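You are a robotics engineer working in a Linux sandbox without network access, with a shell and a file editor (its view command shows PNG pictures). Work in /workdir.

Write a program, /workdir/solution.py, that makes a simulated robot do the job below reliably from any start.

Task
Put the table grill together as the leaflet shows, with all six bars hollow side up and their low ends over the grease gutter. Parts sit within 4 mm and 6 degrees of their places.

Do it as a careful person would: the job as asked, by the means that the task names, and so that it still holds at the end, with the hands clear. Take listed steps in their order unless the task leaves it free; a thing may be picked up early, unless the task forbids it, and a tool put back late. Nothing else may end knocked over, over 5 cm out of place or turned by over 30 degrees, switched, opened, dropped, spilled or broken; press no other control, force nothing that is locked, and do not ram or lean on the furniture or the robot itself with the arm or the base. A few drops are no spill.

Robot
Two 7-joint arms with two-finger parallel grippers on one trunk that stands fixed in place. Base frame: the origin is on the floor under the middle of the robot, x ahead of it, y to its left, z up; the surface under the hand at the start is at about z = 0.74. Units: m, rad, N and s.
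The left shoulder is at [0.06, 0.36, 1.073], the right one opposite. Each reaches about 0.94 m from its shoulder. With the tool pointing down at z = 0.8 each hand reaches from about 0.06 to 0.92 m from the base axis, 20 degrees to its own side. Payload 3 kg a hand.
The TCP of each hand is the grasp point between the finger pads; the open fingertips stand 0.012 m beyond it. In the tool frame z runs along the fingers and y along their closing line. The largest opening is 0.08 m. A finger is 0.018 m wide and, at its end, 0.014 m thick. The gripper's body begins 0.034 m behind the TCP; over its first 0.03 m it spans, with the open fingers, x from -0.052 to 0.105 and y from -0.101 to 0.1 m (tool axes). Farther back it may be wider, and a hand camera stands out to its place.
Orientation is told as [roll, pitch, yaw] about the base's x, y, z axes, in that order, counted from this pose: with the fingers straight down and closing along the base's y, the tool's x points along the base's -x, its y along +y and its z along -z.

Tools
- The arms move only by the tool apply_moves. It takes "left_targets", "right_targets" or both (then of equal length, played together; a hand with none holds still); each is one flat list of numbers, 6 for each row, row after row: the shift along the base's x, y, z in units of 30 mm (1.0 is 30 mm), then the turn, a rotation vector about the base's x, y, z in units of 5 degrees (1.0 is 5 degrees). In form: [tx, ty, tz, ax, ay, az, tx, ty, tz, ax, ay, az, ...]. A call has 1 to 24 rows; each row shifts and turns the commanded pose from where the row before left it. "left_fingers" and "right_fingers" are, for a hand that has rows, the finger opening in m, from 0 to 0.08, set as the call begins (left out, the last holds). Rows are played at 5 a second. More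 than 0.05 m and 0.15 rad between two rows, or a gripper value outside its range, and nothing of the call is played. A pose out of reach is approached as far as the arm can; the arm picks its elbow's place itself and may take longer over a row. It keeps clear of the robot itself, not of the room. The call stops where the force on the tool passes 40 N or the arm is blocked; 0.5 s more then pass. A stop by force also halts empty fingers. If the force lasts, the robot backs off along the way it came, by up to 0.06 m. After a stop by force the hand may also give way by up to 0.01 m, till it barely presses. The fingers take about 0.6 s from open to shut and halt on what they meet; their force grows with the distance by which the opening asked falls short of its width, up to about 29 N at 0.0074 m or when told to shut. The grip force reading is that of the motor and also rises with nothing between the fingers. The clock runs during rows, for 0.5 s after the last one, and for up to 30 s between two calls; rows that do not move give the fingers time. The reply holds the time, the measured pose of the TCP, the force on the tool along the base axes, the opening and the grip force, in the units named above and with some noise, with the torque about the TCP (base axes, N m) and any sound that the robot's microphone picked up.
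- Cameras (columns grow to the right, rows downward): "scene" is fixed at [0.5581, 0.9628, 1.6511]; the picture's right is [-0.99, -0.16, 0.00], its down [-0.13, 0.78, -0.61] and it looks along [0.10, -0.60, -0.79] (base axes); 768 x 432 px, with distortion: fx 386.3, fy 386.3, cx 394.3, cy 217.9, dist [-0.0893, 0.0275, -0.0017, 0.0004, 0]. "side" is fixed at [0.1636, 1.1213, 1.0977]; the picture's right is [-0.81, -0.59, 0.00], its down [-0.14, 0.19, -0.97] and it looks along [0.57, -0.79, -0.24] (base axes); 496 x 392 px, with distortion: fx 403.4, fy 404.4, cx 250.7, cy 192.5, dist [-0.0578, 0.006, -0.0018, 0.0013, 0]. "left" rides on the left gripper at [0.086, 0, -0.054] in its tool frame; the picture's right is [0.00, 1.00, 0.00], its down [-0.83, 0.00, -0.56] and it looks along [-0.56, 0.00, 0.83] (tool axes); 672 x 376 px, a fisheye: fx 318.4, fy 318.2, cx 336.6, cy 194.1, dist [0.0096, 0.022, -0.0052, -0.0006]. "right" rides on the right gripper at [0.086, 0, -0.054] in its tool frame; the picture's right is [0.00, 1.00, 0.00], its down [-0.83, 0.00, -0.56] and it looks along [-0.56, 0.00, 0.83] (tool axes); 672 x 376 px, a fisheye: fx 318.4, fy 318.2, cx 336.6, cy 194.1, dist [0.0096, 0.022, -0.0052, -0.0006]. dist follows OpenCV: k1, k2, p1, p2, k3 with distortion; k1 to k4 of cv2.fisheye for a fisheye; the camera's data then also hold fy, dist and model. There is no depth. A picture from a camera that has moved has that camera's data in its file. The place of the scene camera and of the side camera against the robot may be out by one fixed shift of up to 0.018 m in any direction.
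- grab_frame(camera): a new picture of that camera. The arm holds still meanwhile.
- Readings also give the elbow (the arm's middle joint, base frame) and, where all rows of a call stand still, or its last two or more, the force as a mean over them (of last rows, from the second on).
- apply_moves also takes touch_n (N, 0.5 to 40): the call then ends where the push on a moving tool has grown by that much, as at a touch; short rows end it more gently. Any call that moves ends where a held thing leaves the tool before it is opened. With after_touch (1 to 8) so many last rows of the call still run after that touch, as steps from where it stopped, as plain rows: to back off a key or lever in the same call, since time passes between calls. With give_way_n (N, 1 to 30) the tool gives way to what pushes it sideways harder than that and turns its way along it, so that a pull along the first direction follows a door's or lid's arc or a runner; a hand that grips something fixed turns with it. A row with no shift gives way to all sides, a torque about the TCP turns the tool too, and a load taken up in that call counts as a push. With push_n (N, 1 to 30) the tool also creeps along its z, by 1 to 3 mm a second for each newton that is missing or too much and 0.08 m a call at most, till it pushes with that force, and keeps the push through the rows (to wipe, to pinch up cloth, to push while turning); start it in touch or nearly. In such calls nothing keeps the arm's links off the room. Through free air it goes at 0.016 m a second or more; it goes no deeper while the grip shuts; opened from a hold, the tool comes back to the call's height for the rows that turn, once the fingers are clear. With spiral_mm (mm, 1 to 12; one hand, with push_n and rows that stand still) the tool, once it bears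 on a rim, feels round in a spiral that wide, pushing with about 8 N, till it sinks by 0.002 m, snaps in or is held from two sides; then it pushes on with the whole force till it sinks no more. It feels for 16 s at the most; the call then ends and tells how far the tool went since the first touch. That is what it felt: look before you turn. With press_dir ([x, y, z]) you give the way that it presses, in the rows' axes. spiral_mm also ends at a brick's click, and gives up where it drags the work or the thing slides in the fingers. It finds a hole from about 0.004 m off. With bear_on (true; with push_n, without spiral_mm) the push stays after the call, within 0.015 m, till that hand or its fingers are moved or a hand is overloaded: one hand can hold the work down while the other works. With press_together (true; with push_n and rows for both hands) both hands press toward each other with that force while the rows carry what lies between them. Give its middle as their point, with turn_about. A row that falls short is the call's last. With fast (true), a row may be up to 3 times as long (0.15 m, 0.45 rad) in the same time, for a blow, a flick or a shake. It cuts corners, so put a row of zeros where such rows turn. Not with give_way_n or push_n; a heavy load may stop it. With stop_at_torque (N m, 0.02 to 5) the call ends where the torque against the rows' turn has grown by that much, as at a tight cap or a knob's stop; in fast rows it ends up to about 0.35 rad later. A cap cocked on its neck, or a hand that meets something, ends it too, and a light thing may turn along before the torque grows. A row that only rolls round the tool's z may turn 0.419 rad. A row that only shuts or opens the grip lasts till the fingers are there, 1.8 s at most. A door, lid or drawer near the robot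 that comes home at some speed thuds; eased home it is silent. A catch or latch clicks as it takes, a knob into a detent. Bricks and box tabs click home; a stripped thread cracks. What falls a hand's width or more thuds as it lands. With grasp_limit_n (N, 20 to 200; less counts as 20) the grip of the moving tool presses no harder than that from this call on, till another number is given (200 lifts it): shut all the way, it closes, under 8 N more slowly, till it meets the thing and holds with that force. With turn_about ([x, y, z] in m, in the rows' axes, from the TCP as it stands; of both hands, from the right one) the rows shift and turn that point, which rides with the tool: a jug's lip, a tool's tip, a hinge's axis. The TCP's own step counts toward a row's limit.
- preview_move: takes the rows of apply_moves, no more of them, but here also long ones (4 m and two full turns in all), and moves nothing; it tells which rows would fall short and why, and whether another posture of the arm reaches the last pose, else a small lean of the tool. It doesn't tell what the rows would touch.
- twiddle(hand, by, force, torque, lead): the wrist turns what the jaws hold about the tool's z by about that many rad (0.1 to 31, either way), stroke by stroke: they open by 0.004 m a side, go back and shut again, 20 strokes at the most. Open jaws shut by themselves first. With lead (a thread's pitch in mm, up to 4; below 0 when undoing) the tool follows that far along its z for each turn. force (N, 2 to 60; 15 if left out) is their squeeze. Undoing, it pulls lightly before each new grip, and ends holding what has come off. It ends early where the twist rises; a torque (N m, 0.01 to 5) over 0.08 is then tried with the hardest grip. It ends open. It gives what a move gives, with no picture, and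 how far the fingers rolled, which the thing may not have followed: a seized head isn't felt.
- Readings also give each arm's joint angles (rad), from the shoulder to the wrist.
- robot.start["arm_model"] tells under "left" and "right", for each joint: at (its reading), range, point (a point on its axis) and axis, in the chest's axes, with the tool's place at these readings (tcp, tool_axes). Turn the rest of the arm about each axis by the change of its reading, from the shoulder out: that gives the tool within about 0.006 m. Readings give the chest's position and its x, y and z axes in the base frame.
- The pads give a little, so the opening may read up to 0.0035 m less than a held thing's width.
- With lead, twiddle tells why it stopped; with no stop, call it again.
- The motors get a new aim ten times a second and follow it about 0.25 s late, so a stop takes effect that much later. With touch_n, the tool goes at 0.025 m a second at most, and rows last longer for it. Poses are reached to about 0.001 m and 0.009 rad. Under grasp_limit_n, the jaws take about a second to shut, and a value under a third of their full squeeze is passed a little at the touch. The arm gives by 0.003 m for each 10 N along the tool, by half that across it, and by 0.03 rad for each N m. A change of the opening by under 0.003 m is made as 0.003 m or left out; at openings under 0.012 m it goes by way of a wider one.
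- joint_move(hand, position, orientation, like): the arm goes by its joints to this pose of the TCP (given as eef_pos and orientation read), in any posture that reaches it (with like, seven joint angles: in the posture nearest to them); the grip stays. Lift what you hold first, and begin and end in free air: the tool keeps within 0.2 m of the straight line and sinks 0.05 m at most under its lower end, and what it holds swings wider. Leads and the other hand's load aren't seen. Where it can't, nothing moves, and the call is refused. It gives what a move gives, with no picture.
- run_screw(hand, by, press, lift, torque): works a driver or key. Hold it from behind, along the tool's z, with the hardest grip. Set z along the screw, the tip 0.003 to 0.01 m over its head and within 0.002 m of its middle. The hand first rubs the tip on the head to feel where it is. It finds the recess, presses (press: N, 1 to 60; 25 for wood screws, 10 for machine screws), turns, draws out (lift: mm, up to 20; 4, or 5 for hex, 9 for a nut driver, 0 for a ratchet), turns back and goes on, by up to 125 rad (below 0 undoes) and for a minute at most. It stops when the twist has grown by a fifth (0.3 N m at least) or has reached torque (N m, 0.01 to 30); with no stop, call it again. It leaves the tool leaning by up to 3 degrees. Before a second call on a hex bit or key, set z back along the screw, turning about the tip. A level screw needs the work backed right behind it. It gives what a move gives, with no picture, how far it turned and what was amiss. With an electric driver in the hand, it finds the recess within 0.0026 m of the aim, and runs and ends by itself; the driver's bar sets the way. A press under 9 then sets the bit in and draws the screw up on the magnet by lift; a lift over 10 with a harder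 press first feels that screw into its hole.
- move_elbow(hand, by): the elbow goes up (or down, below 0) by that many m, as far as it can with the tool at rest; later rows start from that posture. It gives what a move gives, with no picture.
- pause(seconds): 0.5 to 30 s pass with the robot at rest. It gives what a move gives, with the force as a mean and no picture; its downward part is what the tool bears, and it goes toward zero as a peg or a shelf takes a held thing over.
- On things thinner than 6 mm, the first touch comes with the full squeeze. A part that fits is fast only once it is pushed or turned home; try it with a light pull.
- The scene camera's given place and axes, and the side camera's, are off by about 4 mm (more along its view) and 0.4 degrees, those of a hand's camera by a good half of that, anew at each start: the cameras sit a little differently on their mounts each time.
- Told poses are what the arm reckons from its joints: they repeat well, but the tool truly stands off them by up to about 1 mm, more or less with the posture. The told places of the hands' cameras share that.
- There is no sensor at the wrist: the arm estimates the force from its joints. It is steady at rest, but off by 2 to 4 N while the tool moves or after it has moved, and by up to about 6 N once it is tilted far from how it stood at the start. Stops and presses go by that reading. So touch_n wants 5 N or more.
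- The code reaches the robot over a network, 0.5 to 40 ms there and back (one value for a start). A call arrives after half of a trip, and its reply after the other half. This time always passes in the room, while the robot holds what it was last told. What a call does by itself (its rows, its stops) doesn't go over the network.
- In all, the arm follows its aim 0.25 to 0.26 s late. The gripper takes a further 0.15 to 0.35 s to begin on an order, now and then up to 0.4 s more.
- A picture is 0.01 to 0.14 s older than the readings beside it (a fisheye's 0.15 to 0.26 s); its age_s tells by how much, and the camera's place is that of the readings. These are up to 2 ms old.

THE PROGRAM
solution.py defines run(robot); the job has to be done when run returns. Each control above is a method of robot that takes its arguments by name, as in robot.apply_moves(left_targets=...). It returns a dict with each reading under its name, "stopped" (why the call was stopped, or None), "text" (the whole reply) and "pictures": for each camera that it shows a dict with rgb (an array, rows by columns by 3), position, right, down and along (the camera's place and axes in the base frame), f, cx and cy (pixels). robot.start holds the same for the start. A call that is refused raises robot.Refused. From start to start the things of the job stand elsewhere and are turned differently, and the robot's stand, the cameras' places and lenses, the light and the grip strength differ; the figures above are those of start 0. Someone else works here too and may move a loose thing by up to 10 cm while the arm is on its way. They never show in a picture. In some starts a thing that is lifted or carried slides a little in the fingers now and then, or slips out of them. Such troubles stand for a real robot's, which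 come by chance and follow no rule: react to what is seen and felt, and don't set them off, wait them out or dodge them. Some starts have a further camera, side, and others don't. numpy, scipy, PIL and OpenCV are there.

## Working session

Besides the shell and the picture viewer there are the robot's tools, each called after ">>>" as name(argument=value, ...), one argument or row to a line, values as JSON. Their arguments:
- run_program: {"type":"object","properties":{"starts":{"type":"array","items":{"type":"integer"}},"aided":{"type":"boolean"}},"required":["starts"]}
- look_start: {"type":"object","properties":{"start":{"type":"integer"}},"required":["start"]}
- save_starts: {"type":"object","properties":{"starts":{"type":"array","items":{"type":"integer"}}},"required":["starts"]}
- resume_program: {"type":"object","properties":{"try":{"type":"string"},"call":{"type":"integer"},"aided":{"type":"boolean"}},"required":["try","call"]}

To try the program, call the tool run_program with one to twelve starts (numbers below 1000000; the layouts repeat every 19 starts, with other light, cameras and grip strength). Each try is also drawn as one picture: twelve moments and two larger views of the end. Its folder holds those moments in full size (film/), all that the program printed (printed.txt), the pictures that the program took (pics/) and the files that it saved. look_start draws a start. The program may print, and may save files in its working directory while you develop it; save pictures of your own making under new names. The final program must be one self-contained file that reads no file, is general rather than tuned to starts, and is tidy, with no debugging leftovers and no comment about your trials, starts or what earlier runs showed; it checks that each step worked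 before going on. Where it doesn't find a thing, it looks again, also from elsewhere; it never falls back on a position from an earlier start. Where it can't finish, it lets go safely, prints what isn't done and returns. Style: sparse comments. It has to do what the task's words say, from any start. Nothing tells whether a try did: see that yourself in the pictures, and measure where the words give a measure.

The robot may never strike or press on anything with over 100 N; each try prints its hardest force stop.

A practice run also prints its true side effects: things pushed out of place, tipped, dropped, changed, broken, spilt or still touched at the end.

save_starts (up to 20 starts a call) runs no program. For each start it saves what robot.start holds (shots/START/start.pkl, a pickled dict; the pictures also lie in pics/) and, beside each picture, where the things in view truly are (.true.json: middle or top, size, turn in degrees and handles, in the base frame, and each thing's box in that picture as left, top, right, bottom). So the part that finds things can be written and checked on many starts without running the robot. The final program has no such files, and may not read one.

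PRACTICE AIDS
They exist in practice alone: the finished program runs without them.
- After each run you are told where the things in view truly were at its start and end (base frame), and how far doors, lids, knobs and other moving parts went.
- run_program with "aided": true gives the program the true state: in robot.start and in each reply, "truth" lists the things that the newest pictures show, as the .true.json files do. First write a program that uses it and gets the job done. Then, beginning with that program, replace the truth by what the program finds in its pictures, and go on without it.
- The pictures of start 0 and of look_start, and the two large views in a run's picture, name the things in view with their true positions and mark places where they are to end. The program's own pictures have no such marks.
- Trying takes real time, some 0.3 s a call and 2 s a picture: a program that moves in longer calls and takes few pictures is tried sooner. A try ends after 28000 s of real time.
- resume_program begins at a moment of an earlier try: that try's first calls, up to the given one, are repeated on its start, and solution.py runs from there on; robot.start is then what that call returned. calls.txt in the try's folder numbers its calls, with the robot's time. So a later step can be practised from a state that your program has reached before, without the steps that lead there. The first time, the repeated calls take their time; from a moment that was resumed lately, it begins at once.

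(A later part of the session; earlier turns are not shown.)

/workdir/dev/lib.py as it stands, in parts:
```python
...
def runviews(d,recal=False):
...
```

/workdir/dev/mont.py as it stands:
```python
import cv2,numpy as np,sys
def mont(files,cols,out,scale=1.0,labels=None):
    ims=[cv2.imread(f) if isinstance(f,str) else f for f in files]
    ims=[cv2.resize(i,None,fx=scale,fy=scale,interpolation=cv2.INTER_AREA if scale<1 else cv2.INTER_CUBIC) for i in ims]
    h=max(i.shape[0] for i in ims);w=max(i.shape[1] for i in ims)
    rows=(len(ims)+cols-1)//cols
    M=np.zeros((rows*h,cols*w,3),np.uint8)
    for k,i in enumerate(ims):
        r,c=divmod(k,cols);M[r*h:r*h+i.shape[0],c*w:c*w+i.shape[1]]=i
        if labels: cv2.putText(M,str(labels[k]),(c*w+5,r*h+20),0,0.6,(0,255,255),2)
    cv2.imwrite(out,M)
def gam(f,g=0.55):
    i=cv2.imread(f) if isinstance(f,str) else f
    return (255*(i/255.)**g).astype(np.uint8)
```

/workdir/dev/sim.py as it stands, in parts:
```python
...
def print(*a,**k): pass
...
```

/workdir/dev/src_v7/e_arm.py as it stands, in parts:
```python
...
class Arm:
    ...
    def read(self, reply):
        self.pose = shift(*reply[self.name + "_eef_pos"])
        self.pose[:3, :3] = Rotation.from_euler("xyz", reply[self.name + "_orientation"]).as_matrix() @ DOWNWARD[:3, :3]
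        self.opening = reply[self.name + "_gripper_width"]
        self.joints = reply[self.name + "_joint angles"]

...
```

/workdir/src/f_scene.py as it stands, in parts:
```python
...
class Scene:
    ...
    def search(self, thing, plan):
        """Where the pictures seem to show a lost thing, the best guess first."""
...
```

>>> run_program(
  starts=[400,401,402,403,404,405,406,407,408,409,410,411],
  aided=true,
)

```text
start 400: the program ran to its end; ended at 335 s after 157 calls; force stops 0; side effects: none; picture: runs/079_start400/film.png
truly, at the start (base frame, m): table brazier middle [0.752, 0.23, 0.789], turned -174.0 degrees; coal pan middle [0.796, 0.633, 0.754], turned -105.0 degrees; grease gutter middle [0.732, 0.046, 0.75], turned -179.0 degrees; notched rail middle [0.737, 0.452, 0.771], turned 1.0 degrees; notched rail middle [0.738, 0.402, 0.771], turned 1.0 degrees; grill bar middle [0.83, -0.066, 0.769], turned -88.0 degrees; grill bar middle [0.831, -0.106, 0.769], turned -88.0 degrees; grill bar middle [0.832, -0.146, 0.769], turned -88.0 degrees; grill bar middle [0.833, -0.186, 0.769], turned -88.0 degrees; grill bar middle [0.834, -0.226, 0.769], turned -88.0 degrees; grill bar middle [0.836, -0.266, 0.769], turned -88.0 degrees; slotted block middle [0.737, 0.427, 0.752], turned -89.0 degrees; notched block middle [0.833, -0.166, 0.754], turned -88.0 degrees
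truly, at the end (base frame, m): table brazier middle [0.686, 0.153, 0.789], turned -169.0 degrees; coal pan middle [0.69, 0.136, 0.778], turned -169.0 degrees; grease gutter middle [0.67, 0.233, 0.808], turned 11.0 degrees; notched rail middle [0.679, 0.195, 0.823], turned 12.0 degrees; notched rail middle [0.702, 0.077, 0.831], turned 12.0 degrees; grill bar middle [0.83, -0.066, 0.769], turned -88.0 degrees; grill bar middle [0.831, -0.106, 0.769], turned -88.0 degrees; grill bar middle [0.832, -0.146, 0.769], turned -88.0 degrees; grill bar middle [0.833, -0.186, 0.769], turned -88.0 degrees; grill bar middle [0.834, -0.226, 0.769], turned -88.0 degrees; grill bar middle [0.836, -0.266, 0.769], turned -88.0 degrees
Trying again: the brazier is no longer where it was.
Stopping: enough.
GRADE coal 1x 1.0 rail 2x 1.6 gutt 1x 0.6 bar 6x 441.8
Not in place: 6 x bar
real 419 cpu 42

start 401: the program ran to its end; ended at 399 s after 182 calls; force stops 0; side effects: none; picture: runs/079_start401/film.png
truly, at the start (base frame, m): table brazier middle [0.748, 0.165, 0.789], turned -93.0 degrees; coal pan middle [0.729, 0.659, 0.754], turned 50.0 degrees; grease gutter middle [0.603, -0.017, 0.75], turned 88.0 degrees; notched rail middle [0.811, 0.451, 0.771], turned 11.0 degrees; notched rail middle [0.82, 0.402, 0.771], turned 11.0 degrees; grill bar middle [0.765, -0.034, 0.769], turned -88.0 degrees; grill bar middle [0.766, -0.074, 0.769], turned -88.0 degrees; grill bar middle [0.768, -0.114, 0.769], turned -88.0 degrees; grill bar middle [0.769, -0.154, 0.769], turned -88.0 degrees; grill bar middle [0.77, -0.194, 0.769], turned -88.0 degrees; grill bar middle [0.771, -0.234, 0.769], turned -88.0 degrees
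truly, at the end (base frame, m): table brazier middle [0.708, 0.2, 0.789], turned -94.0 degrees; coal pan middle [0.727, 0.199, 0.778], turned -93.0 degrees; grease gutter middle [0.627, 0.206, 0.808], turned 86.0 degrees; notched rail middle [0.786, 0.196, 0.831], turned -94.0 degrees; notched rail middle [0.666, 0.202, 0.823], turned -94.0 degrees; grill bar middle [0.765, -0.034, 0.769], turned -88.0 degrees; grill bar middle [0.766, -0.074, 0.769], turned -88.0 degrees; grill bar middle [0.768, -0.114, 0.769], turned -88.0 degrees; grill bar middle [0.769, -0.154, 0.769], turned -88.0 degrees; grill bar middle [0.77, -0.194, 0.769], turned -88.0 degrees; grill bar middle [0.771, -0.234, 0.769], turned -88.0 degrees
Trying again: the gutter is no longer where it was.
Trying again: the right arm was stopped on its way.
Trying again: the gutter has left the fingers.
Trying again: the gutter is no longer where it was.
Trying again: the gutter is no longer where it was.
Stopping: enough.
GRADE coal 1x 1.2 rail 2x 0.8 gutt 1x 1.2 bar 6x 358.0
Not in place: 6 x bar
real 447 cpu 48

start 402: the program ran to its end; ended at 336 s after 161 calls; force stops 0; side effects: none; picture: runs/079_start402/film.png
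truly, at the start (base frame, m): table brazier middle [0.75, 0.168, 0.789], turned -92.0 degrees; coal pan middle [0.723, 0.635, 0.754], turned 68.0 degrees; grease gutter middle [0.592, 0.066, 0.75], turned -100.0 degrees; notched rail middle [0.805, 0.444, 0.771], turned -2.0 degrees; notched rail middle [0.803, 0.394, 0.771], turned -2.0 degrees; grill bar middle [0.84, -0.076, 0.769], turned -120.0 degrees; grill bar middle [0.82, -0.111, 0.769], turned -120.0 degrees; grill bar middle [0.8, -0.146, 0.769], turned -120.0 degrees; grill bar middle [0.78, -0.181, 0.769], turned -120.0 degrees; grill bar middle [0.761, -0.215, 0.769], turned -120.0 degrees; grill bar middle [0.741, -0.25, 0.769], turned -120.0 degrees; notched block middle [0.79, -0.163, 0.754], turned -120.0 degrees
truly, at the end (base frame, m): table brazier middle [0.592, 0.19, 0.789], turned -92.0 degrees; coal pan middle [0.611, 0.19, 0.778], turned 88.0 degrees; grease gutter middle [0.511, 0.193, 0.808], turned -92.0 degrees; notched rail middle [0.67, 0.188, 0.831], turned -92.0 degrees; notched rail middle [0.55, 0.192, 0.823], turned -92.0 degrees; grill bar middle [0.84, -0.076, 0.769], turned -120.0 degrees; grill bar middle [0.82, -0.111, 0.769], turned -120.0 degrees; grill bar middle [0.8, -0.146, 0.769], turned -120.0 degrees; grill bar middle [0.78, -0.181, 0.769], turned -120.0 degrees; grill bar middle [0.761, -0.215, 0.769], turned -120.0 degrees; grill bar middle [0.741, -0.25, 0.769], turned -120.0 degrees
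Trying again: the right arm was stopped on its way.
Trying again: the gutter has left the fingers.
Stopping: enough.
GRADE coal 1x 1.3 rail 2x 1.0 gutt 1x 0.8 bar 6x 387.2
Not in place: 6 x bar
real 421 cpu 39

start 403: the program ran to its end; ended at 234 s after 117 calls; force stops 0; side effects: none; picture: runs/079_start403/film.png
truly, at the start (base frame, m): table brazier middle [0.778, 0.216, 0.789], turned -87.0 degrees; coal pan middle [0.781, 0.685, 0.754], turned 149.0 degrees; grease gutter middle [0.634, 0.341, 0.75], turned -92.0 degrees; notched rail middle [0.779, 0.533, 0.771], turned -1.0 degrees; notched rail middle [0.778, 0.483, 0.771], turned -1.0 degrees; grill bar middle [0.685, -0.012, 0.769], turned -68.0 degrees; grill bar middle [0.701, -0.049, 0.769], turned -68.0 degrees; grill bar middle [0.716, -0.086, 0.769], turned -68.0 degrees; grill bar middle [0.731, -0.123, 0.769], turned -68.0 degrees; grill bar middle [0.746, -0.16, 0.769], turned -68.0 degrees; grill bar middle [0.762, -0.197, 0.769], turned -68.0 degrees; notched block middle [0.723, -0.104, 0.754], turned -68.0 degrees
truly, at the end (base frame, m): table brazier middle [0.778, 0.216, 0.789], turned -87.0 degrees; coal pan middle [0.796, 0.216, 0.778], turned 94.0 degrees; grease gutter middle [0.697, 0.211, 0.808], turned -87.0 degrees; notched rail middle [0.736, 0.213, 0.823], turned -87.0 degrees; notched rail middle [0.856, 0.22, 0.831], turned -87.0 degrees; grill bar middle [0.685, -0.012, 0.769], turned -68.0 degrees; grill bar middle [0.701, -0.049, 0.769], turned -68.0 degrees; grill bar middle [0.716, -0.086, 0.769], turned -68.0 degrees; grill bar middle [0.731, -0.123, 0.769], turned -68.0 degrees; grill bar middle [0.746, -0.16, 0.769],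 turned -68.0 degrees; grill bar middle [0.762, -0.197, 0.769], turned -68.0 degrees
Stopping: enough.
GRADE coal 1x 1.2 rail 2x 0.7 gutt 1x 0.7 bar 6x 333.6
Not in place: 6 x bar
real 326 cpu 29

start 404: the program ran to its end; ended at 388 s after 179 calls; force stops 0; side effects: none; picture: runs/079_start404/film.png
truly, at the start (base frame, m): table brazier middle [0.843, 0.012, 0.789], turned -92.0 degrees; coal pan middle [0.84, 0.482, 0.754], turned 8.0 degrees; grease gutter middle [0.638, 0.007, 0.75], turned 84.0 degrees; notched rail middle [0.794, 0.298, 0.771], turned 8.0 degrees; notched rail middle [0.8, 0.249, 0.771], turned 8.0 degrees; grill bar middle [0.786, -0.204, 0.769], turned -89.0 degrees; grill bar middle [0.786, -0.244, 0.769], turned -89.0 degrees; grill bar middle [0.787, -0.284, 0.769], turned -89.0 degrees; grill bar middle [0.788, -0.324, 0.769], turned -89.0 degrees; grill bar middle [0.789, -0.364, 0.769], turned -89.0 degrees; grill bar middle [0.79, -0.404, 0.769], turned -89.0 degrees; notched block middle [0.788, -0.304, 0.754], turned -89.0 degrees
truly, at the end (base frame, m): table brazier middle [0.702, 0.052, 0.789], turned -92.0 degrees; coal pan middle [0.719, 0.051, 0.778], turned 88.0 degrees; grease gutter middle [0.621, 0.056, 0.808], turned 88.0 degrees; notched rail middle [0.779, 0.049, 0.831], turned -92.0 degrees; notched rail middle [0.66, 0.055, 0.823], turned -92.0 degrees; grill bar middle [0.786, -0.204, 0.769], turned -89.0 degrees; grill bar middle [0.786, -0.244, 0.769], turned -89.0 degrees; grill bar middle [0.787, -0.284, 0.769], turned -89.0 degrees; grill bar middle [0.788, -0.324, 0.769], turned -89.0 degrees; grill bar middle [0.789, -0.364, 0.769], turned -89.0 degrees;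 grill bar middle [0.79, -0.404, 0.769], turned -89.0 degrees
Trying again: the gutter is no longer where it was.
Stopping: enough.
GRADE coal 1x 1.1 rail 2x 1.1 gutt 1x 0.8 bar 6x 383.8
Not in place: 6 x bar
real 462 cpu 42

start 405: the program ran to its end; ended at 316 s after 151 calls; force stops 0; side effects: none; picture: runs/079_start405/film.png
truly, at the start (base frame, m): table brazier middle [0.789, 0.171, 0.789], turned -89.0 degrees; coal pan middle [0.681, 0.626, 0.754], turned -92.0 degrees; grease gutter middle [0.622, 0.167, 0.75], turned -78.0 degrees; notched rail middle [0.708, 0.441, 0.771], turned 5.0 degrees; notched rail middle [0.712, 0.391, 0.771], turned 5.0 degrees; grill bar middle [0.665, -0.055, 0.769], turned -78.0 degrees; grill bar middle [0.673, -0.095, 0.769], turned -78.0 degrees; grill bar middle [0.682, -0.134, 0.769], turned -78.0 degrees; grill bar middle [0.69, -0.173, 0.769], turned -78.0 degrees; grill bar middle [0.698, -0.212, 0.769], turned -78.0 degrees; grill bar middle [0.707, -0.251, 0.769], turned -78.0 degrees; notched block middle [0.686, -0.153, 0.754], turned -78.0 degrees; slotted block middle [0.71, 0.416, 0.752], turned -85.0 degrees
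truly, at the end (base frame, m): table brazier middle [0.731, 0.154, 0.789], turned -89.0 degrees; coal pan middle [0.749, 0.156, 0.778], turned -88.0 degrees; grease gutter middle [0.65, 0.152, 0.808], turned -89.0 degrees; notched rail middle [0.81, 0.157, 0.831], turned -89.0 degrees; notched rail middle [0.69, 0.154, 0.823], turned -89.0 degrees; grill bar middle [0.665, -0.055, 0.769], turned -78.0 degrees; grill bar middle [0.673, -0.095, 0.769], turned -78.0 degrees; grill bar middle [0.682, -0.134, 0.769], turned -78.0 degrees; grill bar middle [0.69, -0.173, 0.769], turned -78.0 degrees; grill bar middle [0.698, -0.212, 0.769], turned -78.0 degrees; grill bar middle [0.707, -0.251, 0.769], turned -78.0 degrees
Stopping: enough.
GRADE coal 1x 1.6 rail 2x 1.5 gutt 1x 0.8 bar 6x 326.0
Not in place: 6 x bar
real 393 cpu 36

start 406: the program ran to its end; ended at 348 s after 166 calls; force stops 0; side effects: none; picture: runs/079_start406/film.png
truly, at the start (base frame, m): table brazier middle [0.899, 0.104, 0.789], turned -93.0 degrees; coal pan middle [0.833, 0.521, 0.754], turned 164.0 degrees; grease gutter middle [0.684, 0.273, 0.75], turned -99.0 degrees; notched rail middle [0.864, 0.37, 0.771], turned -4.0 degrees; notched rail middle [0.861, 0.32, 0.771], turned -4.0 degrees; grill bar middle [0.773, -0.115, 0.769], turned -98.0 degrees; grill bar middle [0.767, -0.155, 0.769], turned -98.0 degrees; grill bar middle [0.762, -0.194, 0.769], turned -98.0 degrees; grill bar middle [0.756, -0.234, 0.769], turned -98.0 degrees; grill bar middle [0.751, -0.274, 0.769], turned -98.0 degrees; grill bar middle [0.746, -0.313, 0.769], turned -98.0 degrees; notched block middle [0.759, -0.214, 0.754], turned -98.0 degrees; slotted block middle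 [0.862, 0.345, 0.752], turned -94.0 degrees
truly, at the end (base frame, m): table brazier middle [0.724, 0.125, 0.789], turned -93.0 degrees; coal pan middle [0.742, 0.125, 0.778], turned 87.0 degrees; grease gutter middle [0.644, 0.129, 0.808], turned 87.0 degrees; notched rail middle [0.802, 0.122, 0.831], turned -93.0 degrees; notched rail middle [0.683, 0.128, 0.823], turned 87.0 degrees; grill bar middle [0.773, -0.115, 0.769], turned -98.0 degrees; grill bar middle [0.767, -0.155, 0.769], turned -98.0 degrees; grill bar middle [0.762, -0.194, 0.769], turned -98.0 degrees; grill bar middle [0.756, -0.234, 0.769], turned -98.0 degrees; grill bar middle [0.751, -0.274, 0.769], turned -98.0 degrees; grill bar middle [0.746, -0.313, 0.769], turned -98.0 degrees
Trying again: the left arm was stopped on its way.
Trying again: the gutter has left the fingers.
Stopping: enough.
GRADE coal 1x 1.0 rail 2x 1.3 gutt 1x 1.5 bar 6x 356.9
Not in place: 6 x bar
real 427 cpu 39

start 407: the program ran to its end; ended at 265 s after 131 calls; force stops 0; side effects: none; picture: runs/079_start407/film.png
truly, at the start (base frame, m): table brazier middle [0.781, 0.201, 0.789], turned 0.0 degrees; coal pan middle [0.662, 0.708, 0.754], turned -67.0 degrees; grease gutter middle [0.711, 0.34, 0.75], turned -4.0 degrees; notched rail middle [0.785, 0.512, 0.771], turned 4.0 degrees; notched rail middle [0.788, 0.462, 0.771], turned 4.0 degrees; grill bar middle [0.639, -0.035, 0.769], turned -56.0 degrees; grill bar middle [0.661, -0.068, 0.769], turned -56.0 degrees; grill bar middle [0.683, -0.102, 0.769], turned -56.0 degrees; grill bar middle [0.706, -0.135, 0.769], turned -56.0 degrees; grill bar middle [0.728, -0.168, 0.769], turned -56.0 degrees; grill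 bar middle [0.75, -0.202, 0.769], turned -56.0 degrees; notched block middle [0.695, -0.118, 0.754], turned -56.0 degrees; slotted block middle [0.786, 0.487, 0.752], turned -86.0 degrees
truly, at the end (base frame, m): table brazier middle [0.663, 0.165, 0.789], turned 1.0 degrees; coal pan middle [0.663, 0.183, 0.778], turned 1.0 degrees; grease gutter middle [0.664, 0.085, 0.808], turned 1.0 degrees; notched rail middle [0.662, 0.243, 0.831], turned 1.0 degrees; notched rail middle [0.663, 0.123, 0.823], turned 0.0 degrees; grill bar middle [0.639, -0.035, 0.769], turned -56.0 degrees; grill bar middle [0.661, -0.068, 0.769], turned -56.0 degrees; grill bar middle [0.683, -0.102, 0.769], turned -56.0 degrees; grill bar middle [0.706, -0.135, 0.769], turned -56.0 degrees; grill bar middle [0.728, -0.168, 0.769], turned -56.0 degrees; grill bar middle [0.75, -0.202, 0.769], turned -56.0 degrees
Stopping: enough.
GRADE coal 1x 0.6 rail 2x 0.5 gutt 1x 1.6 bar 6x 381.4
Not in place: 6 x bar
real 342 cpu 34

start 408: the program ran to its end; ended at 400 s after 183 calls; force stops 0; side effects: none; picture: runs/079_start408/film.png
truly, at the start (base frame, m): table brazier middle [0.813, 0.06, 0.789], turned -85.0 degrees; coal pan middle [0.749, 0.505, 0.754], turned 57.0 degrees; grease gutter middle [0.623, 0.169, 0.75], turned -86.0 degrees; notched rail middle [0.821, 0.329, 0.771], turned 6.0 degrees; notched rail middle [0.827, 0.279, 0.771], turned 6.0 degrees; grill bar middle [0.742, -0.182, 0.769], turned -95.0 degrees; grill bar middle [0.738, -0.222, 0.769], turned -95.0 degrees; grill bar middle [0.734, -0.262, 0.769], turned -95.0 degrees; grill bar middle [0.731, -0.301, 0.769], turned -95.0 degrees; grill bar middle [0.727, -0.341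, 0.769], turned -95.0 degrees; grill bar middle [0.724, -0.381, 0.769], turned -95.0 degrees; notched block middle [0.733, -0.281, 0.754], turned -95.0 degrees
truly, at the end (base frame, m): table brazier middle [0.695, 0.061, 0.789], turned -85.0 degrees; coal pan middle [0.713, 0.063, 0.778], turned 95.0 degrees; grease gutter middle [0.614, 0.053, 0.808], turned -85.0 degrees; notched rail middle [0.773, 0.069, 0.831], turned -85.0 degrees; notched rail middle [0.653, 0.058, 0.823], turned -85.0 degrees; grill bar middle [0.742, -0.182, 0.769], turned -95.0 degrees; grill bar middle [0.738, -0.222, 0.769], turned -95.0 degrees; grill bar middle [0.734, -0.262, 0.769], turned -95.0 degrees; grill bar middle [0.731, -0.301, 0.769], turned -95.0 degrees; grill bar middle [0.727, -0.341, 0.769], turned -95.0 degrees; grill bar middle [0.724, -0.381, 0.769], turned -95.0 degrees
Trying again: the left arm was stopped on its way.
Trying again: the rail has left the fingers.
Stopping: enough.
GRADE coal 1x 0.7 rail 2x 1.0 gutt 1x 0.9 bar 6x 361.5
Not in place: 6 x bar
real 492 cpu 41

start 409: the program ran to its end; ended at 378 s after 180 calls; force stops 0; side effects: none; picture: runs/079_start409/film.png
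truly, at the start (base frame, m): table brazier middle [0.823, 0.221, 0.789], turned 80.0 degrees; coal pan middle [0.765, 0.692, 0.754], turned 153.0 degrees; grease gutter middle [0.646, 0.213, 0.75], turned -92.0 degrees; notched rail middle [0.751, 0.51, 0.771], turned 3.0 degrees; notched rail middle [0.753, 0.46, 0.771], turned 3.0 degrees; grill bar middle [0.791, -0.05, 0.769], turned -120.0 degrees; grill bar middle [0.771, -0.084, 0.769], turned -120.0 degrees; grill bar middle [0.751, -0.119, 0.769], turned -120.0 degrees; grill bar middle [0.731, -0.154, 0.769], turned -120.0 degrees; grill bar middle [0.711, -0.188, 0.769], turned -120.0 degrees; grill bar middle [0.691, -0.223, 0.769], turned -120.0 degrees; slotted block middle [0.752, 0.485, 0.752], turned -87.0 degrees; notched block middle [0.741, -0.136, 0.754], turned -120.0 degrees
truly, at the end (base frame, m): table brazier middle [0.706, 0.207, 0.789], turned 81.0 degrees; coal pan middle [0.688, 0.209, 0.778], turned -99.0 degrees; grease gutter middle [0.787, 0.193, 0.808], turned -99.0 degrees; notched rail middle [0.748, 0.2, 0.823], turned -99.0 degrees; notched rail middle [0.629, 0.218, 0.831], turned -99.0 degrees; grill bar middle [0.791, -0.05, 0.769], turned -120.0 degrees; grill bar middle [0.771, -0.084, 0.769], turned -120.0 degrees; grill bar middle [0.751, -0.119, 0.769], turned -120.0 degrees; grill bar middle [0.731, -0.154, 0.769], turned -120.0 degrees; grill bar middle [0.711, -0.188, 0.769], turned -120.0 degrees; grill bar middle [0.691, -0.223, 0.769], turned -120.0 degrees
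Trying again: the left arm was stopped on its way.
Trying again: the gutter has left the fingers.
Trying again: the left arm was stopped on its way.
Trying again: the gutter has left the fingers.
Stopping: enough.
GRADE coal 1x 1.0 rail 2x 1.2 gutt 1x 1.5 bar 6x 350.6
Not in place: 6 x bar
real 464 cpu 49

start 410: the program ran to its end; ended at 244 s after 118 calls; force stops 0; side effects: none; picture: runs/079_start410/film.png
truly, at the start (base frame, m): table brazier middle [0.737, 0.09, 0.789], turned -90.0 degrees; coal pan middle [0.755, 0.532, 0.754], turned 10.0 degrees; grease gutter middle [0.578, 0.156, 0.75], turned -101.0 degrees; notched rail middle [0.723, 0.372, 0.771], turned -5.0 degrees; notched rail middle [0.719, 0.322, 0.771], turned -5.0 degrees; grill bar middle [0.826, -0.196, 0.769], turned -123.0 degrees; grill bar middle [0.804, -0.229, 0.769], turned -123.0 degrees; grill bar middle [0.782, -0.263, 0.769], turned -123.0 degrees; grill bar middle [0.76, -0.296, 0.769], turned -123.0 degrees; grill bar middle [0.738, -0.33, 0.769], turned -123.0 degrees; grill bar middle [0.716, -0.363, 0.769], turned -123.0 degrees; notched block middle [0.771, -0.28, 0.754], turned -123.0 degrees; slotted block middle [0.721, 0.347, 0.752], turned -95.0 degrees
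truly, at the end (base frame, m): table brazier middle [0.737, 0.09, 0.789], turned -90.0 degrees; coal pan middle [0.754, 0.091, 0.778], turned -90.0 degrees; grease gutter middle [0.656, 0.091, 0.808], turned -90.0 degrees; notched rail middle [0.814, 0.091, 0.831], turned -90.0 degrees; notched rail middle [0.694, 0.09, 0.823], turned -90.0 degrees; grill bar middle [0.826, -0.196, 0.769], turned -123.0 degrees; grill bar middle [0.804, -0.229, 0.769], turned -123.0 degrees; grill bar middle [0.782, -0.263, 0.769], turned -123.0 degrees; grill bar middle [0.76, -0.296, 0.769], turned -123.0 degrees; grill bar middle [0.738, -0.33, 0.769], turned -123.0 degrees; grill bar middle [0.716, -0.363, 0.769], turned -123.0 degrees
Stopping: enough.
GRADE coal 1x 1.5 rail 2x 1.2 gutt 1x 1.5 bar 6x 372.1
Not in place: 6 x bar
real 330 cpu 31

start 411: the program ran to its end; ended at 320 s after 150 calls; force stops 0; side effects: none; picture: runs/079_start411/film.png
truly, at the start (base frame, m): table brazier middle [0.803, 0.229, 0.789], turned -93.0 degrees; coal pan middle [0.846, 0.674, 0.754], turned 50.0 degrees; grease gutter middle [0.574, -0.094, 0.75], turned -85.0 degrees; notched rail middle [0.674, 0.48, 0.771], turned 2.0 degrees; notched rail middle [0.675, 0.43, 0.771], turned 2.0 degrees; grill bar middle [0.721, 0.017, 0.769], turned -86.0 degrees; grill bar middle [0.723, -0.023, 0.769], turned -86.0 degrees; grill bar middle [0.726, -0.062, 0.769], turned -86.0 degrees; grill bar middle [0.729, -0.102, 0.769], turned -86.0 degrees; grill bar middle [0.731, -0.142, 0.769], turned -86.0 degrees; grill bar middle [0.734, -0.182, 0.769], turned -86.0 degrees; notched block middle [0.727, -0.082, 0.754], turned -86.0 degrees; slotted block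 middle [0.674, 0.455, 0.752], turned -88.0 degrees
truly, at the end (base frame, m): table brazier middle [0.607, 0.194, 0.789], turned -93.0 degrees; coal pan middle [0.626, 0.193, 0.778], turned 87.0 degrees; grease gutter middle [0.526, 0.198, 0.808], turned -92.0 degrees; notched rail middle [0.565, 0.196, 0.823], turned -93.0 degrees; notched rail middle [0.685, 0.191, 0.831], turned -93.0 degrees; grill bar middle [0.721, 0.017, 0.769], turned -86.0 degrees; grill bar middle [0.723, -0.023, 0.769], turned -86.0 degrees; grill bar middle [0.726, -0.062, 0.769], turned -86.0 degrees; grill bar middle [0.729, -0.102, 0.769], turned -86.0 degrees; grill bar middle [0.731, -0.142, 0.769], turned -86.0 degrees; grill bar middle [0.734, -0.182, 0.769], turned -86.0 degrees; slotted block middle [0.674, 0.455, 0.752], turned -88.0 degrees
Stopping: enough.
GRADE coal 1x 1.2 rail 2x 0.9 gutt 1x 0.7 bar 6x 321.7
Not in place: 6 x bar
real 392 cpu 32
```

```bash
cd /workdir && grep -n "^!!\|^find\|^pick\|^drag\|^draw\|^place\|^adjust\|^put_back" runs/079_start401/trace.txt | cut -c1-150; awk '/has left the fingers/{f=1} f' runs/079_start401/trace.txt | cut -c1-150 | grep -v play | head -90
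```

```text
8:find brazier call 16 t 22 cpu 2 q [-0.2 -0.4 -0.3  2.5 -0.1  1.  -0.4] [ 0.2  0.7  0.5  1.3 -0.3  1.3  0.7]
32:find bar stand call 19 t 61 cpu 8 q [0.2 1.  0.1 0.8 0.  1.6 0.3] [-0.5 -0.4  0.   2.5  0.   1.  -0.5]
56:find rail stand call 22 t 89 cpu 12 q [-0.2 -0.4 -0.3  2.5 -0.1  1.  -0.4] [ 0.1  1.   0.3  0.8 -0.2  1.6  0.4]
80:find coal pan call 25 t 111 cpu 17 q [-0.   0.7 -0.1  1.2  0.1  1.2 -0.1] [-0.5 -0.4  0.   2.5  0.   1.  -0.5]
106:find gutter call 27 t 123 cpu 20 q [-0.3  1.  -0.2  0.8  0.   1.6 -0.4] [-0.5 -0.4  0.   2.5  0.   1.  -0.5]
133:drag left [-35. -81.  57.] [  0. 180.   0.] False [725.7 203.6 739.7] [ -0.   -0.  -92.8] call 30 t 140 cpu 25 q [-0.2 -0.4 -0.3  2.5 -0.1  1.  -0
146:pick left coal pan [21.9 53.5 25.8] [179.3  -0.   15.7] berth(brazier 0 [ 0.  0. 24.] [  0.   0. 180.]) call 43 t 165 cpu 27 q [ 0.2  0.5  0.2  1.
153:place left coal pan berth(brazier 0 [ 0.  0. 24.] [  0.   0. 180.]) call 52 t 188 cpu 27 q [-0.2  1.1 -0.2  1.1  0.3  1.2  0.4] [-0.5 -0.4  0.   2
174:pick left rail [-0.  0. 30.] [  0. 180.   0.] berth(brazier 0 [ 0. 60. 70.] [0. 0. 0.]) call 65 t 217 cpu 28 q [ 0.2  0.6  0.2  1.5 -0.4  1.1 -1.1
182:place left rail berth(brazier 0 [ 0. 60. 70.] [0. 0. 0.]) call 74 t 235 cpu 29 q [-0.1  1.  -0.1  1.2  0.1  1.   0. ] [-0.5 -0.4  0.   2.5  0.   1
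203:pick left rail [21.9  0.  30.8] [  0. 170.   0.] berth(brazier 1 [  0. -60.  62.] [0. 0. 0.]) call 86 t 262 cpu 29 q [ 0.2  0.8  0.2  1.1 -0.4  1.
211:place left rail berth(brazier 1 [  0. -60.  62.] [0. 0. 0.]) call 95 t 279 cpu 30 q [ 0.   1.  -0.1  1.3  0.1  0.7  0.1] [-0.5 -0.4  0.   2.5  0. 
234:pick right gutter [ 36.  -12.5  19. ] [180.  -0.   0.] berth(brazier 0 [  0.  -99.5  58. ] [0. 0. 0.]) call 107 t 309 cpu 31 q [ 0.1  0.5  0.2  1.
237:!! Trouble the gutter is no longer where it was
238:find gutter call 110 t 316 cpu 31 q [-0.4 -0.4 -0.1  2.5 -0.1  1.  -0.5] [ 0.2  0.6  0.5  1.6 -0.5  1.2 -0.6]
267:pick right gutter [-36.   12.5  19. ] [  0. 180.   0.] berth(brazier 0 [  0.  -99.5  58. ] [  0.   0. 180.]) call 116 t 326 cpu 35 q [-0.4 -0.4 -0
274:place right gutter berth(brazier 0 [  0.  -99.5  58. ] [  0.   0. 180.]) call 125 t 342 cpu 35 q [-0.4 -0.4 -0.1  2.5 -0.1  1.  -0.5] [ 0.   0.7  
277:!! Trouble the right arm was stopped on its way
278:find gutter call 126 t 344 cpu 35 q [-0.4 -0.4 -0.1  2.5 -0.1  1.  -0.5] [-0.   0.5  0.6  2.  -0.4  0.8 -0.7]
307:pick right gutter [ 36.  -12.5  19. ] [180.  -0.   0.] berth(brazier 0 [  0.  -99.5  58. ] [0. 0. 0.]) call 132 t 354 cpu 38 q [-0.4 -0.4 -0.1  2.
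326:!! Trouble the gutter is no longer where it was
327:find gutter call 137 t 365 cpu 39 q [-0.4 -0.4 -0.1  2.5 -0.1  1.  -0.5] [-0.   0.7  0.5  2.  -0.6  0.6 -0.7]
356:pick right gutter [-36.   12.5  19. ] [  0. 180.   0.] berth(brazier 0 [  0.  -99.5  58. ] [  0.   0. 180.]) call 144 t 382 cpu 43 q [ 0.2  0.6  0
359:!! Trouble the gutter is no longer where it was
360:find gutter call 147 t 389 cpu 43 q [-0.4 -0.4 -0.1  2.5 -0.1  1.  -0.5] [ 0.3  0.6  0.5  1.6 -0.5  1.2 -0.7]
389:pick right gutter [ 36.  -12.5  19. ] [180.  -0.   0.] berth(brazier 0 [  0.  -99.5  58. ] [0. 0. 0.]) call 154 t 403 cpu 47 q [ 0.2  0.6  0.4  1.
396:place right gutter berth(brazier 0 [  0.  -99.5  58. ] [0. 0. 0.]) call 164 t 420 cpu 47 q [-0.4 -0.4 -0.1  2.5 -0.   1.  -0.5] [ 0.1  0.7  0.4  1
```

```bash
cd /workdir && sed -n 274,396p runs/079_start401/trace.txt | cut -c1-130 | awk '!/sup 0\.[0-4]/ || /gutter\+ v \[(3[0-9]|4[0-9]|5[0-9])\].* n [0-9]+ m/' | grep -v "sup 0\.[0-3]" | head -70; grep -n "gutter" runs/079_start401/printed.txt
```

```text
place right gutter berth(brazier 0 [  0.  -99.5  58. ] [  0.   0. 180.]) call 125 t 342 cpu 35 q [-0.4 -0.4 -0.1  2.5 -0.1  1.  -0
       stopped 126 stopped in row 6 (right hand): the held thing left the tool; the commanded pose is now the measured one
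       play 126 right STOP None miss [223.7   7.2  53.1] [ 0.1 -0.  -0.5] F [-0.7 -0.5 -0.5] w 0.0
!! Trouble the right arm was stopped on its way
find gutter call 126 t 344 cpu 35 q [-0.4 -0.4 -0.1  2.5 -0.1  1.  -0.5] [-0.   0.5  0.6  2.  -0.4  0.8 -0.7]
       play 127 right ok None miss [0.1 0.  0.4] [ 0.1  0.  -0.2] F [-0.9 -0.3  0.1] w 80.0
       play 129 right ok None miss [-0.4  0.2  0.3] [ 0.1  0.  -0.2] F [-2.  -1.6  0.4] w 80.0
     fit gutter+ v [40] d [ 0.6  1.  -0.1] [-0.  -0.  -1.5] sup 0.87 n 200 m 1.63
     fit gutter+ v [40] d [-0.6 -1.  -0.1] [ 0.   0.  -1.5] sup 0.87 n 200 m 1.63
     fit gutter+ v [41] d [ 2.5 17.1  0.2] [ 0.   0.  -0.8] sup 0.53 n 200 m 0.81
     fit gutter+ v [41] d [ -2.5 -17.1   0.2] [-0.  -0.  -0.8] sup 0.54 n 200 m 0.82
       play 131 right ok None miss [0.  0.4 0.4] [ 0.1  0.  -0.2] F [-0.9  0.  -0.5] w 80.0
     fit gutter+ v [42] d [ 0.6  0.7 -0.2] [-0.   0.  -0.1] sup 0.91 n 200 m 1.70
     fit gutter+ v [42] d [-0.6 -0.7 -0.2] [ 0.  -0.  -0.1] sup 0.91 n 200 m 1.70
arrange  call 132 t 352 cpu 36 q [-0.4 -0.4 -0.1  2.5 -0.1  1.  -0.5] [ 0.1  0.5  0.4  1.7 -0.1  1.2  0.6]
pick right gutter [ 36.  -12.5  19. ] [180.  -0.   0.] berth(brazier 0 [  0.  -99.5  58. ] [0. 0. 0.]) call 132 t 354 cpu 38 q [-0
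       play 133 right ok None miss [ 0.2 -0.9 -0.2] [ 0.1  0.2 -0.1] F [-2.3 -0.6 -0.2] w 11.5
     fit gutter+ v [43] d [1.3 1.7 0.3] [-0.   0.  -0.3] sup 0.65 n 190 m 1.33
     fit gutter+ v [43] d [11.7 -0.  -0.5] [-0. -0.  0.] sup 0.68 n 190 m 1.45
     fit gutter+ v [43] d [-13.9   0.    0.1] [-0.  0. -0.] sup 0.65 n 190 m 1.32
     fit gutter+ v [43] d [ 7.4  0.  -0.1] [-0.  0. -0.] sup 0.47 n 186 m 0.60
     fit gutter+ v [43] d [-0.   0.  -0.1] [-0.  0. -0.] sup 0.54 n 159 m 0.56
     fit gutter+ v [43] d [-0.  -0.  -0.1] [-0.   0.  -0.1] sup 0.54 n 151 m 0.56
     fit gutter+ v [43] d [-0.  -0.  -0.1] [-0.   0.  -0.1] sup 0.56 n 143 m 0.58
     fit gutter+ v [43] d [ 0.  -0.  -0.1] [-0.   0.  -0.1] sup 0.59 n 131 m 0.61
     fit gutter+ v [43] d [-0.  -0.1 -0.1] [-0.  -0.  -0.1] sup 0.62 n 123 m 0.64
     fit gutter+ v [43] d [ 0.  -0.1 -0.1] [-0.  -0.  -0.1] sup 0.63 n 111 m 0.65
       play 136 right ok 7.0 miss [-0.1 -0.7 -0.5] [0.1 0.2 0.1] F [ 0.1 -1.2  1.9] w 11.5
!! Trouble the gutter is no longer where it was
find gutter call 137 t 365 cpu 39 q [-0.4 -0.4 -0.1  2.5 -0.1  1.  -0.5] [-0.   0.7  0.5  2.  -0.6  0.6 -0.7]
       play 138 right ok None miss [-0.1 -0.4 -1. ] [ 0.  -0.1  0. ] F [-0.3 -2.5  0. ] w 80.0
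       play 140 right ok None miss [-0.3  0.2 -0.6] [ 0.  -0.1 -0.1] F [-1.  -1.2  0.4] w 80.0
     fit gutter+ v [46] d [-0.6 -1.3 -0.3] [-0.  -0.   1.4] sup 0.88 n 200 m 1.65
     fit gutter+ v [46] d [ 0.6  1.3 -0.3] [0.  0.  1.4] sup 0.88 n 200 m 1.65
     fit gutter+ v [45] d [3.6 4.  0. ] [ 0.  -0.  -0.1] sup 0.59 n 166 m 1.01
     fit gutter+ v [45] d [-3.6 -4.   0. ] [-0.   0.  -0.1] sup 0.61 n 166 m 1.09
     fit gutter+ v [46] d [-6.4 16.2  0.5] [ 0.   0.  -0.8] sup 0.54 n 204 m 0.70
     fit gutter+ v [46] d [  7.2 -16.4   0.5] [-0.  -0.  -0.9] sup 0.54 n 199 m 0.71
       play 143 left ok None miss [-0.6  0.8  0.2] [ 0.3 -0.1  0.1] F [-0.3 -0.5 -0.2] w 80.0
     fit gutter+ v [47] d [-0.8  0.7  0.4] [ 0. -0.  0.] sup 0.91 n 200 m 1.71
     fit gutter+ v [47] d [ 0.8 -0.7  0.4] [-0.  0.  0.] sup 0.91 n 200 m 1.71
arrange  call 144 t 380 cpu 41 q [ 0.2  0.6  0.4  1.5 -0.1  1.3  0.6] [-0.4 -0.4 -0.1  2.5 -0.   1.  -0.5]
pick right gutter [-36.   12.5  19. ] [  0. 180.   0.] berth(brazier 0 [  0.  -99.5  58. ] [  0.   0. 180.]) call 144 t 382 cpu 43
       play 146 right ok None miss [-0.5  0.6 -0.8] [-0.3 -0.2  0.2] F [-0.5 -1.6  1. ] w 11.3
     fit gutter+ v [48] d [-1.   0.3 -0.2] [-0.  -0.  -0.4] sup 0.64 n 190 m 1.40
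!! Trouble the gutter is no longer where it was
find gutter call 147 t 389 cpu 43 q [-0.4 -0.4 -0.1  2.5 -0.1  1.  -0.5] [ 0.3  0.6  0.5  1.6 -0.5  1.2 -0.7]
       play 149 left ok None miss [0.4 0.6 1.1] [ 0.   0.  -0.1] F [-0.2  0.8 -0.5] w 80.0
       play 151 left ok None miss [0.4 0.2 0.5] [ 0.1  0.  -0. ] F [-1.2  1.1 -0.1] w 80.0
     fit gutter+ v [49] d [-0.3 -2.4  0. ] [0.  0.  1.4] sup 0.90 n 200 m 1.75
     fit gutter+ v [49] d [0.3 2.4 0. ] [-0.  -0.   1.4] sup 0.90 n 200 m 1.75
     fit gutter+ v [49] d [ 6.9  3.8 -0. ] [ 0.   0.  -0.1] sup 0.54 n 160 m 0.69
     fit gutter+ v [49] d [-6.9 -3.8 -0. ] [-0.  -0.  -0.1] sup 0.54 n 160 m 0.69
     fit gutter+ v [49] d [ 1.7  3.8 -0. ] [ 0. -0. -0.] sup 0.57 n 157 m 0.83
     fit gutter+ v [49] d [-1.7 -3.8 -0. ] [-0.  0. -0.] sup 0.57 n 157 m 0.83
     fit gutter+ v [50] d [-0.8 17.6  0.1] [ 0.   0.  -0.9] sup 0.53 n 204 m 0.74
     fit gutter+ v [50] d [ -3.5 -17.5   0.3] [-0.  -0.  -0.9] sup 0.54 n 198 m 0.82
       play 153 left ok None miss [-0.3  0.1 -0.1] [ 0.   0.  -0.1] F [ 0.   0.1 -0.7] w 80.0
     fit gutter+ v [51] d [-0.7 -0.5  0.3] [-0.  0.  0.] sup 0.93 n 200 m 1.70
     fit gutter+ v [51] d [0.7 0.5 0.3] [ 0. -0.  0.] sup 0.93 n 200 m 1.70
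arrange  call 154 t 401 cpu 45 q [ 0.2  0.6  0.4  1.5 -0.1  1.3  0.6] [-0.5 -0.4 -0.   2.5 -0.   1.  -0.5]
pick right gutter [ 36.  -12.5  19. ] [180.  -0.   0.] berth(brazier 0 [  0.  -99.5  58. ] [0. 0. 0.]) call 154 t 403 cpu 47 q [ 0
       play 156 right ok None miss [-0.2  0.5 -0.6] [ 0.1  0.2 -0.1] F [-1.6 -2.1  0.4] w 11.3
     fit gutter+ v [52] d [-0.5  0.1 -0.4] [-0.  -0.  -0.2] sup 0.70 n 190 m 1.45
       play 159 right ok 7.0 miss [ 0.1  0.4 -0.1] [ 0.1 -0.  -0.1] F [-1.6 -0.4  1.6] w 11.3
     fit gutter+ v [53] d [-0.6 -0.3  0.9] [ 0.  -0.  -0.1] sup 0.90 n 103 m 1.88
       play 162 right ok 7.0 miss [-0.1  0.4  0. ] [ 0.1 -0.  -0.2] F [-0.6 -0.3  1.9] w 11.3
       play 163 right ok None miss [-0.   0.3  0. ] [-0.  0.  0.] F [-0.5 -0.1  1.9] w 2.5
place right gutter berth(brazier 0 [  0.  -99.5  58. ] [0. 0. 0.]) call 164 t 420 cpu 47 q [-0.4 -0.4 -0.1  2.5 -0.   1.  -0.5] [ 
1:Trying again: the gutter is no longer where it was.
3:Trying again: the gutter has left the fingers.
4:Trying again: the gutter is no longer where it was.
5:Trying again: the gutter is no longer where it was.
```

```bash
cd /workdir/dev && cat > t79.py <<'P'
from lib import *
V=runviews('079_start401')
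L=open(V.dir+'/trace.txt').read().split('\n')
I=sorted({int(m[1]) for l in L[276:396] for m in [re.search(r'v \[(\d+)\]',l)] if m})
print(I)
for i in I: print(i,[t[1:4] for t in V.log[i].get('truth',[]) if 'gutter' in t[0]])
mont([gam(V.files[i],0.7) for i in I[:12]],3,'m1.png',0.66,I)
P
OMP_NUM_THREADS=1 python3 t79.py
```

```text
[40, 41, 42, 43, 44, 45, 46, 47, 48, 49, 50, 51, 52, 53]
40 [[[0.595, -0.054, 0.75], 91.0, 0]]
41 [[[0.595, -0.054, 0.75], 91.0, 0]]
42 [[[0.595, -0.054, 0.75], 91.0, 0]]
43 [[[0.595, -0.054, 0.75], 91.0, 0]]
44 [[[0.603, 0.002, 0.75], 91.0, 0]]
45 [[[0.603, 0.002, 0.75], 91.0, 0]]
46 [[[0.603, 0.002, 0.75], 91.0, 0]]
47 [[[0.603, 0.002, 0.75], 91.0, 0]]
48 [[[0.603, 0.002, 0.75], 91.0, 0]]
49 [[[0.603, 0.002, 0.75], 91.0, 0]]
50 [[[0.603, 0.002, 0.75], 91.0, 0]]
51 [[[0.603, 0.002, 0.75], 91.0, 0]]
52 [[[0.603, 0.002, 0.75], 91.0, 0]]
53 [[[0.603, 0.002, 0.75], 91.0, 0]]
```

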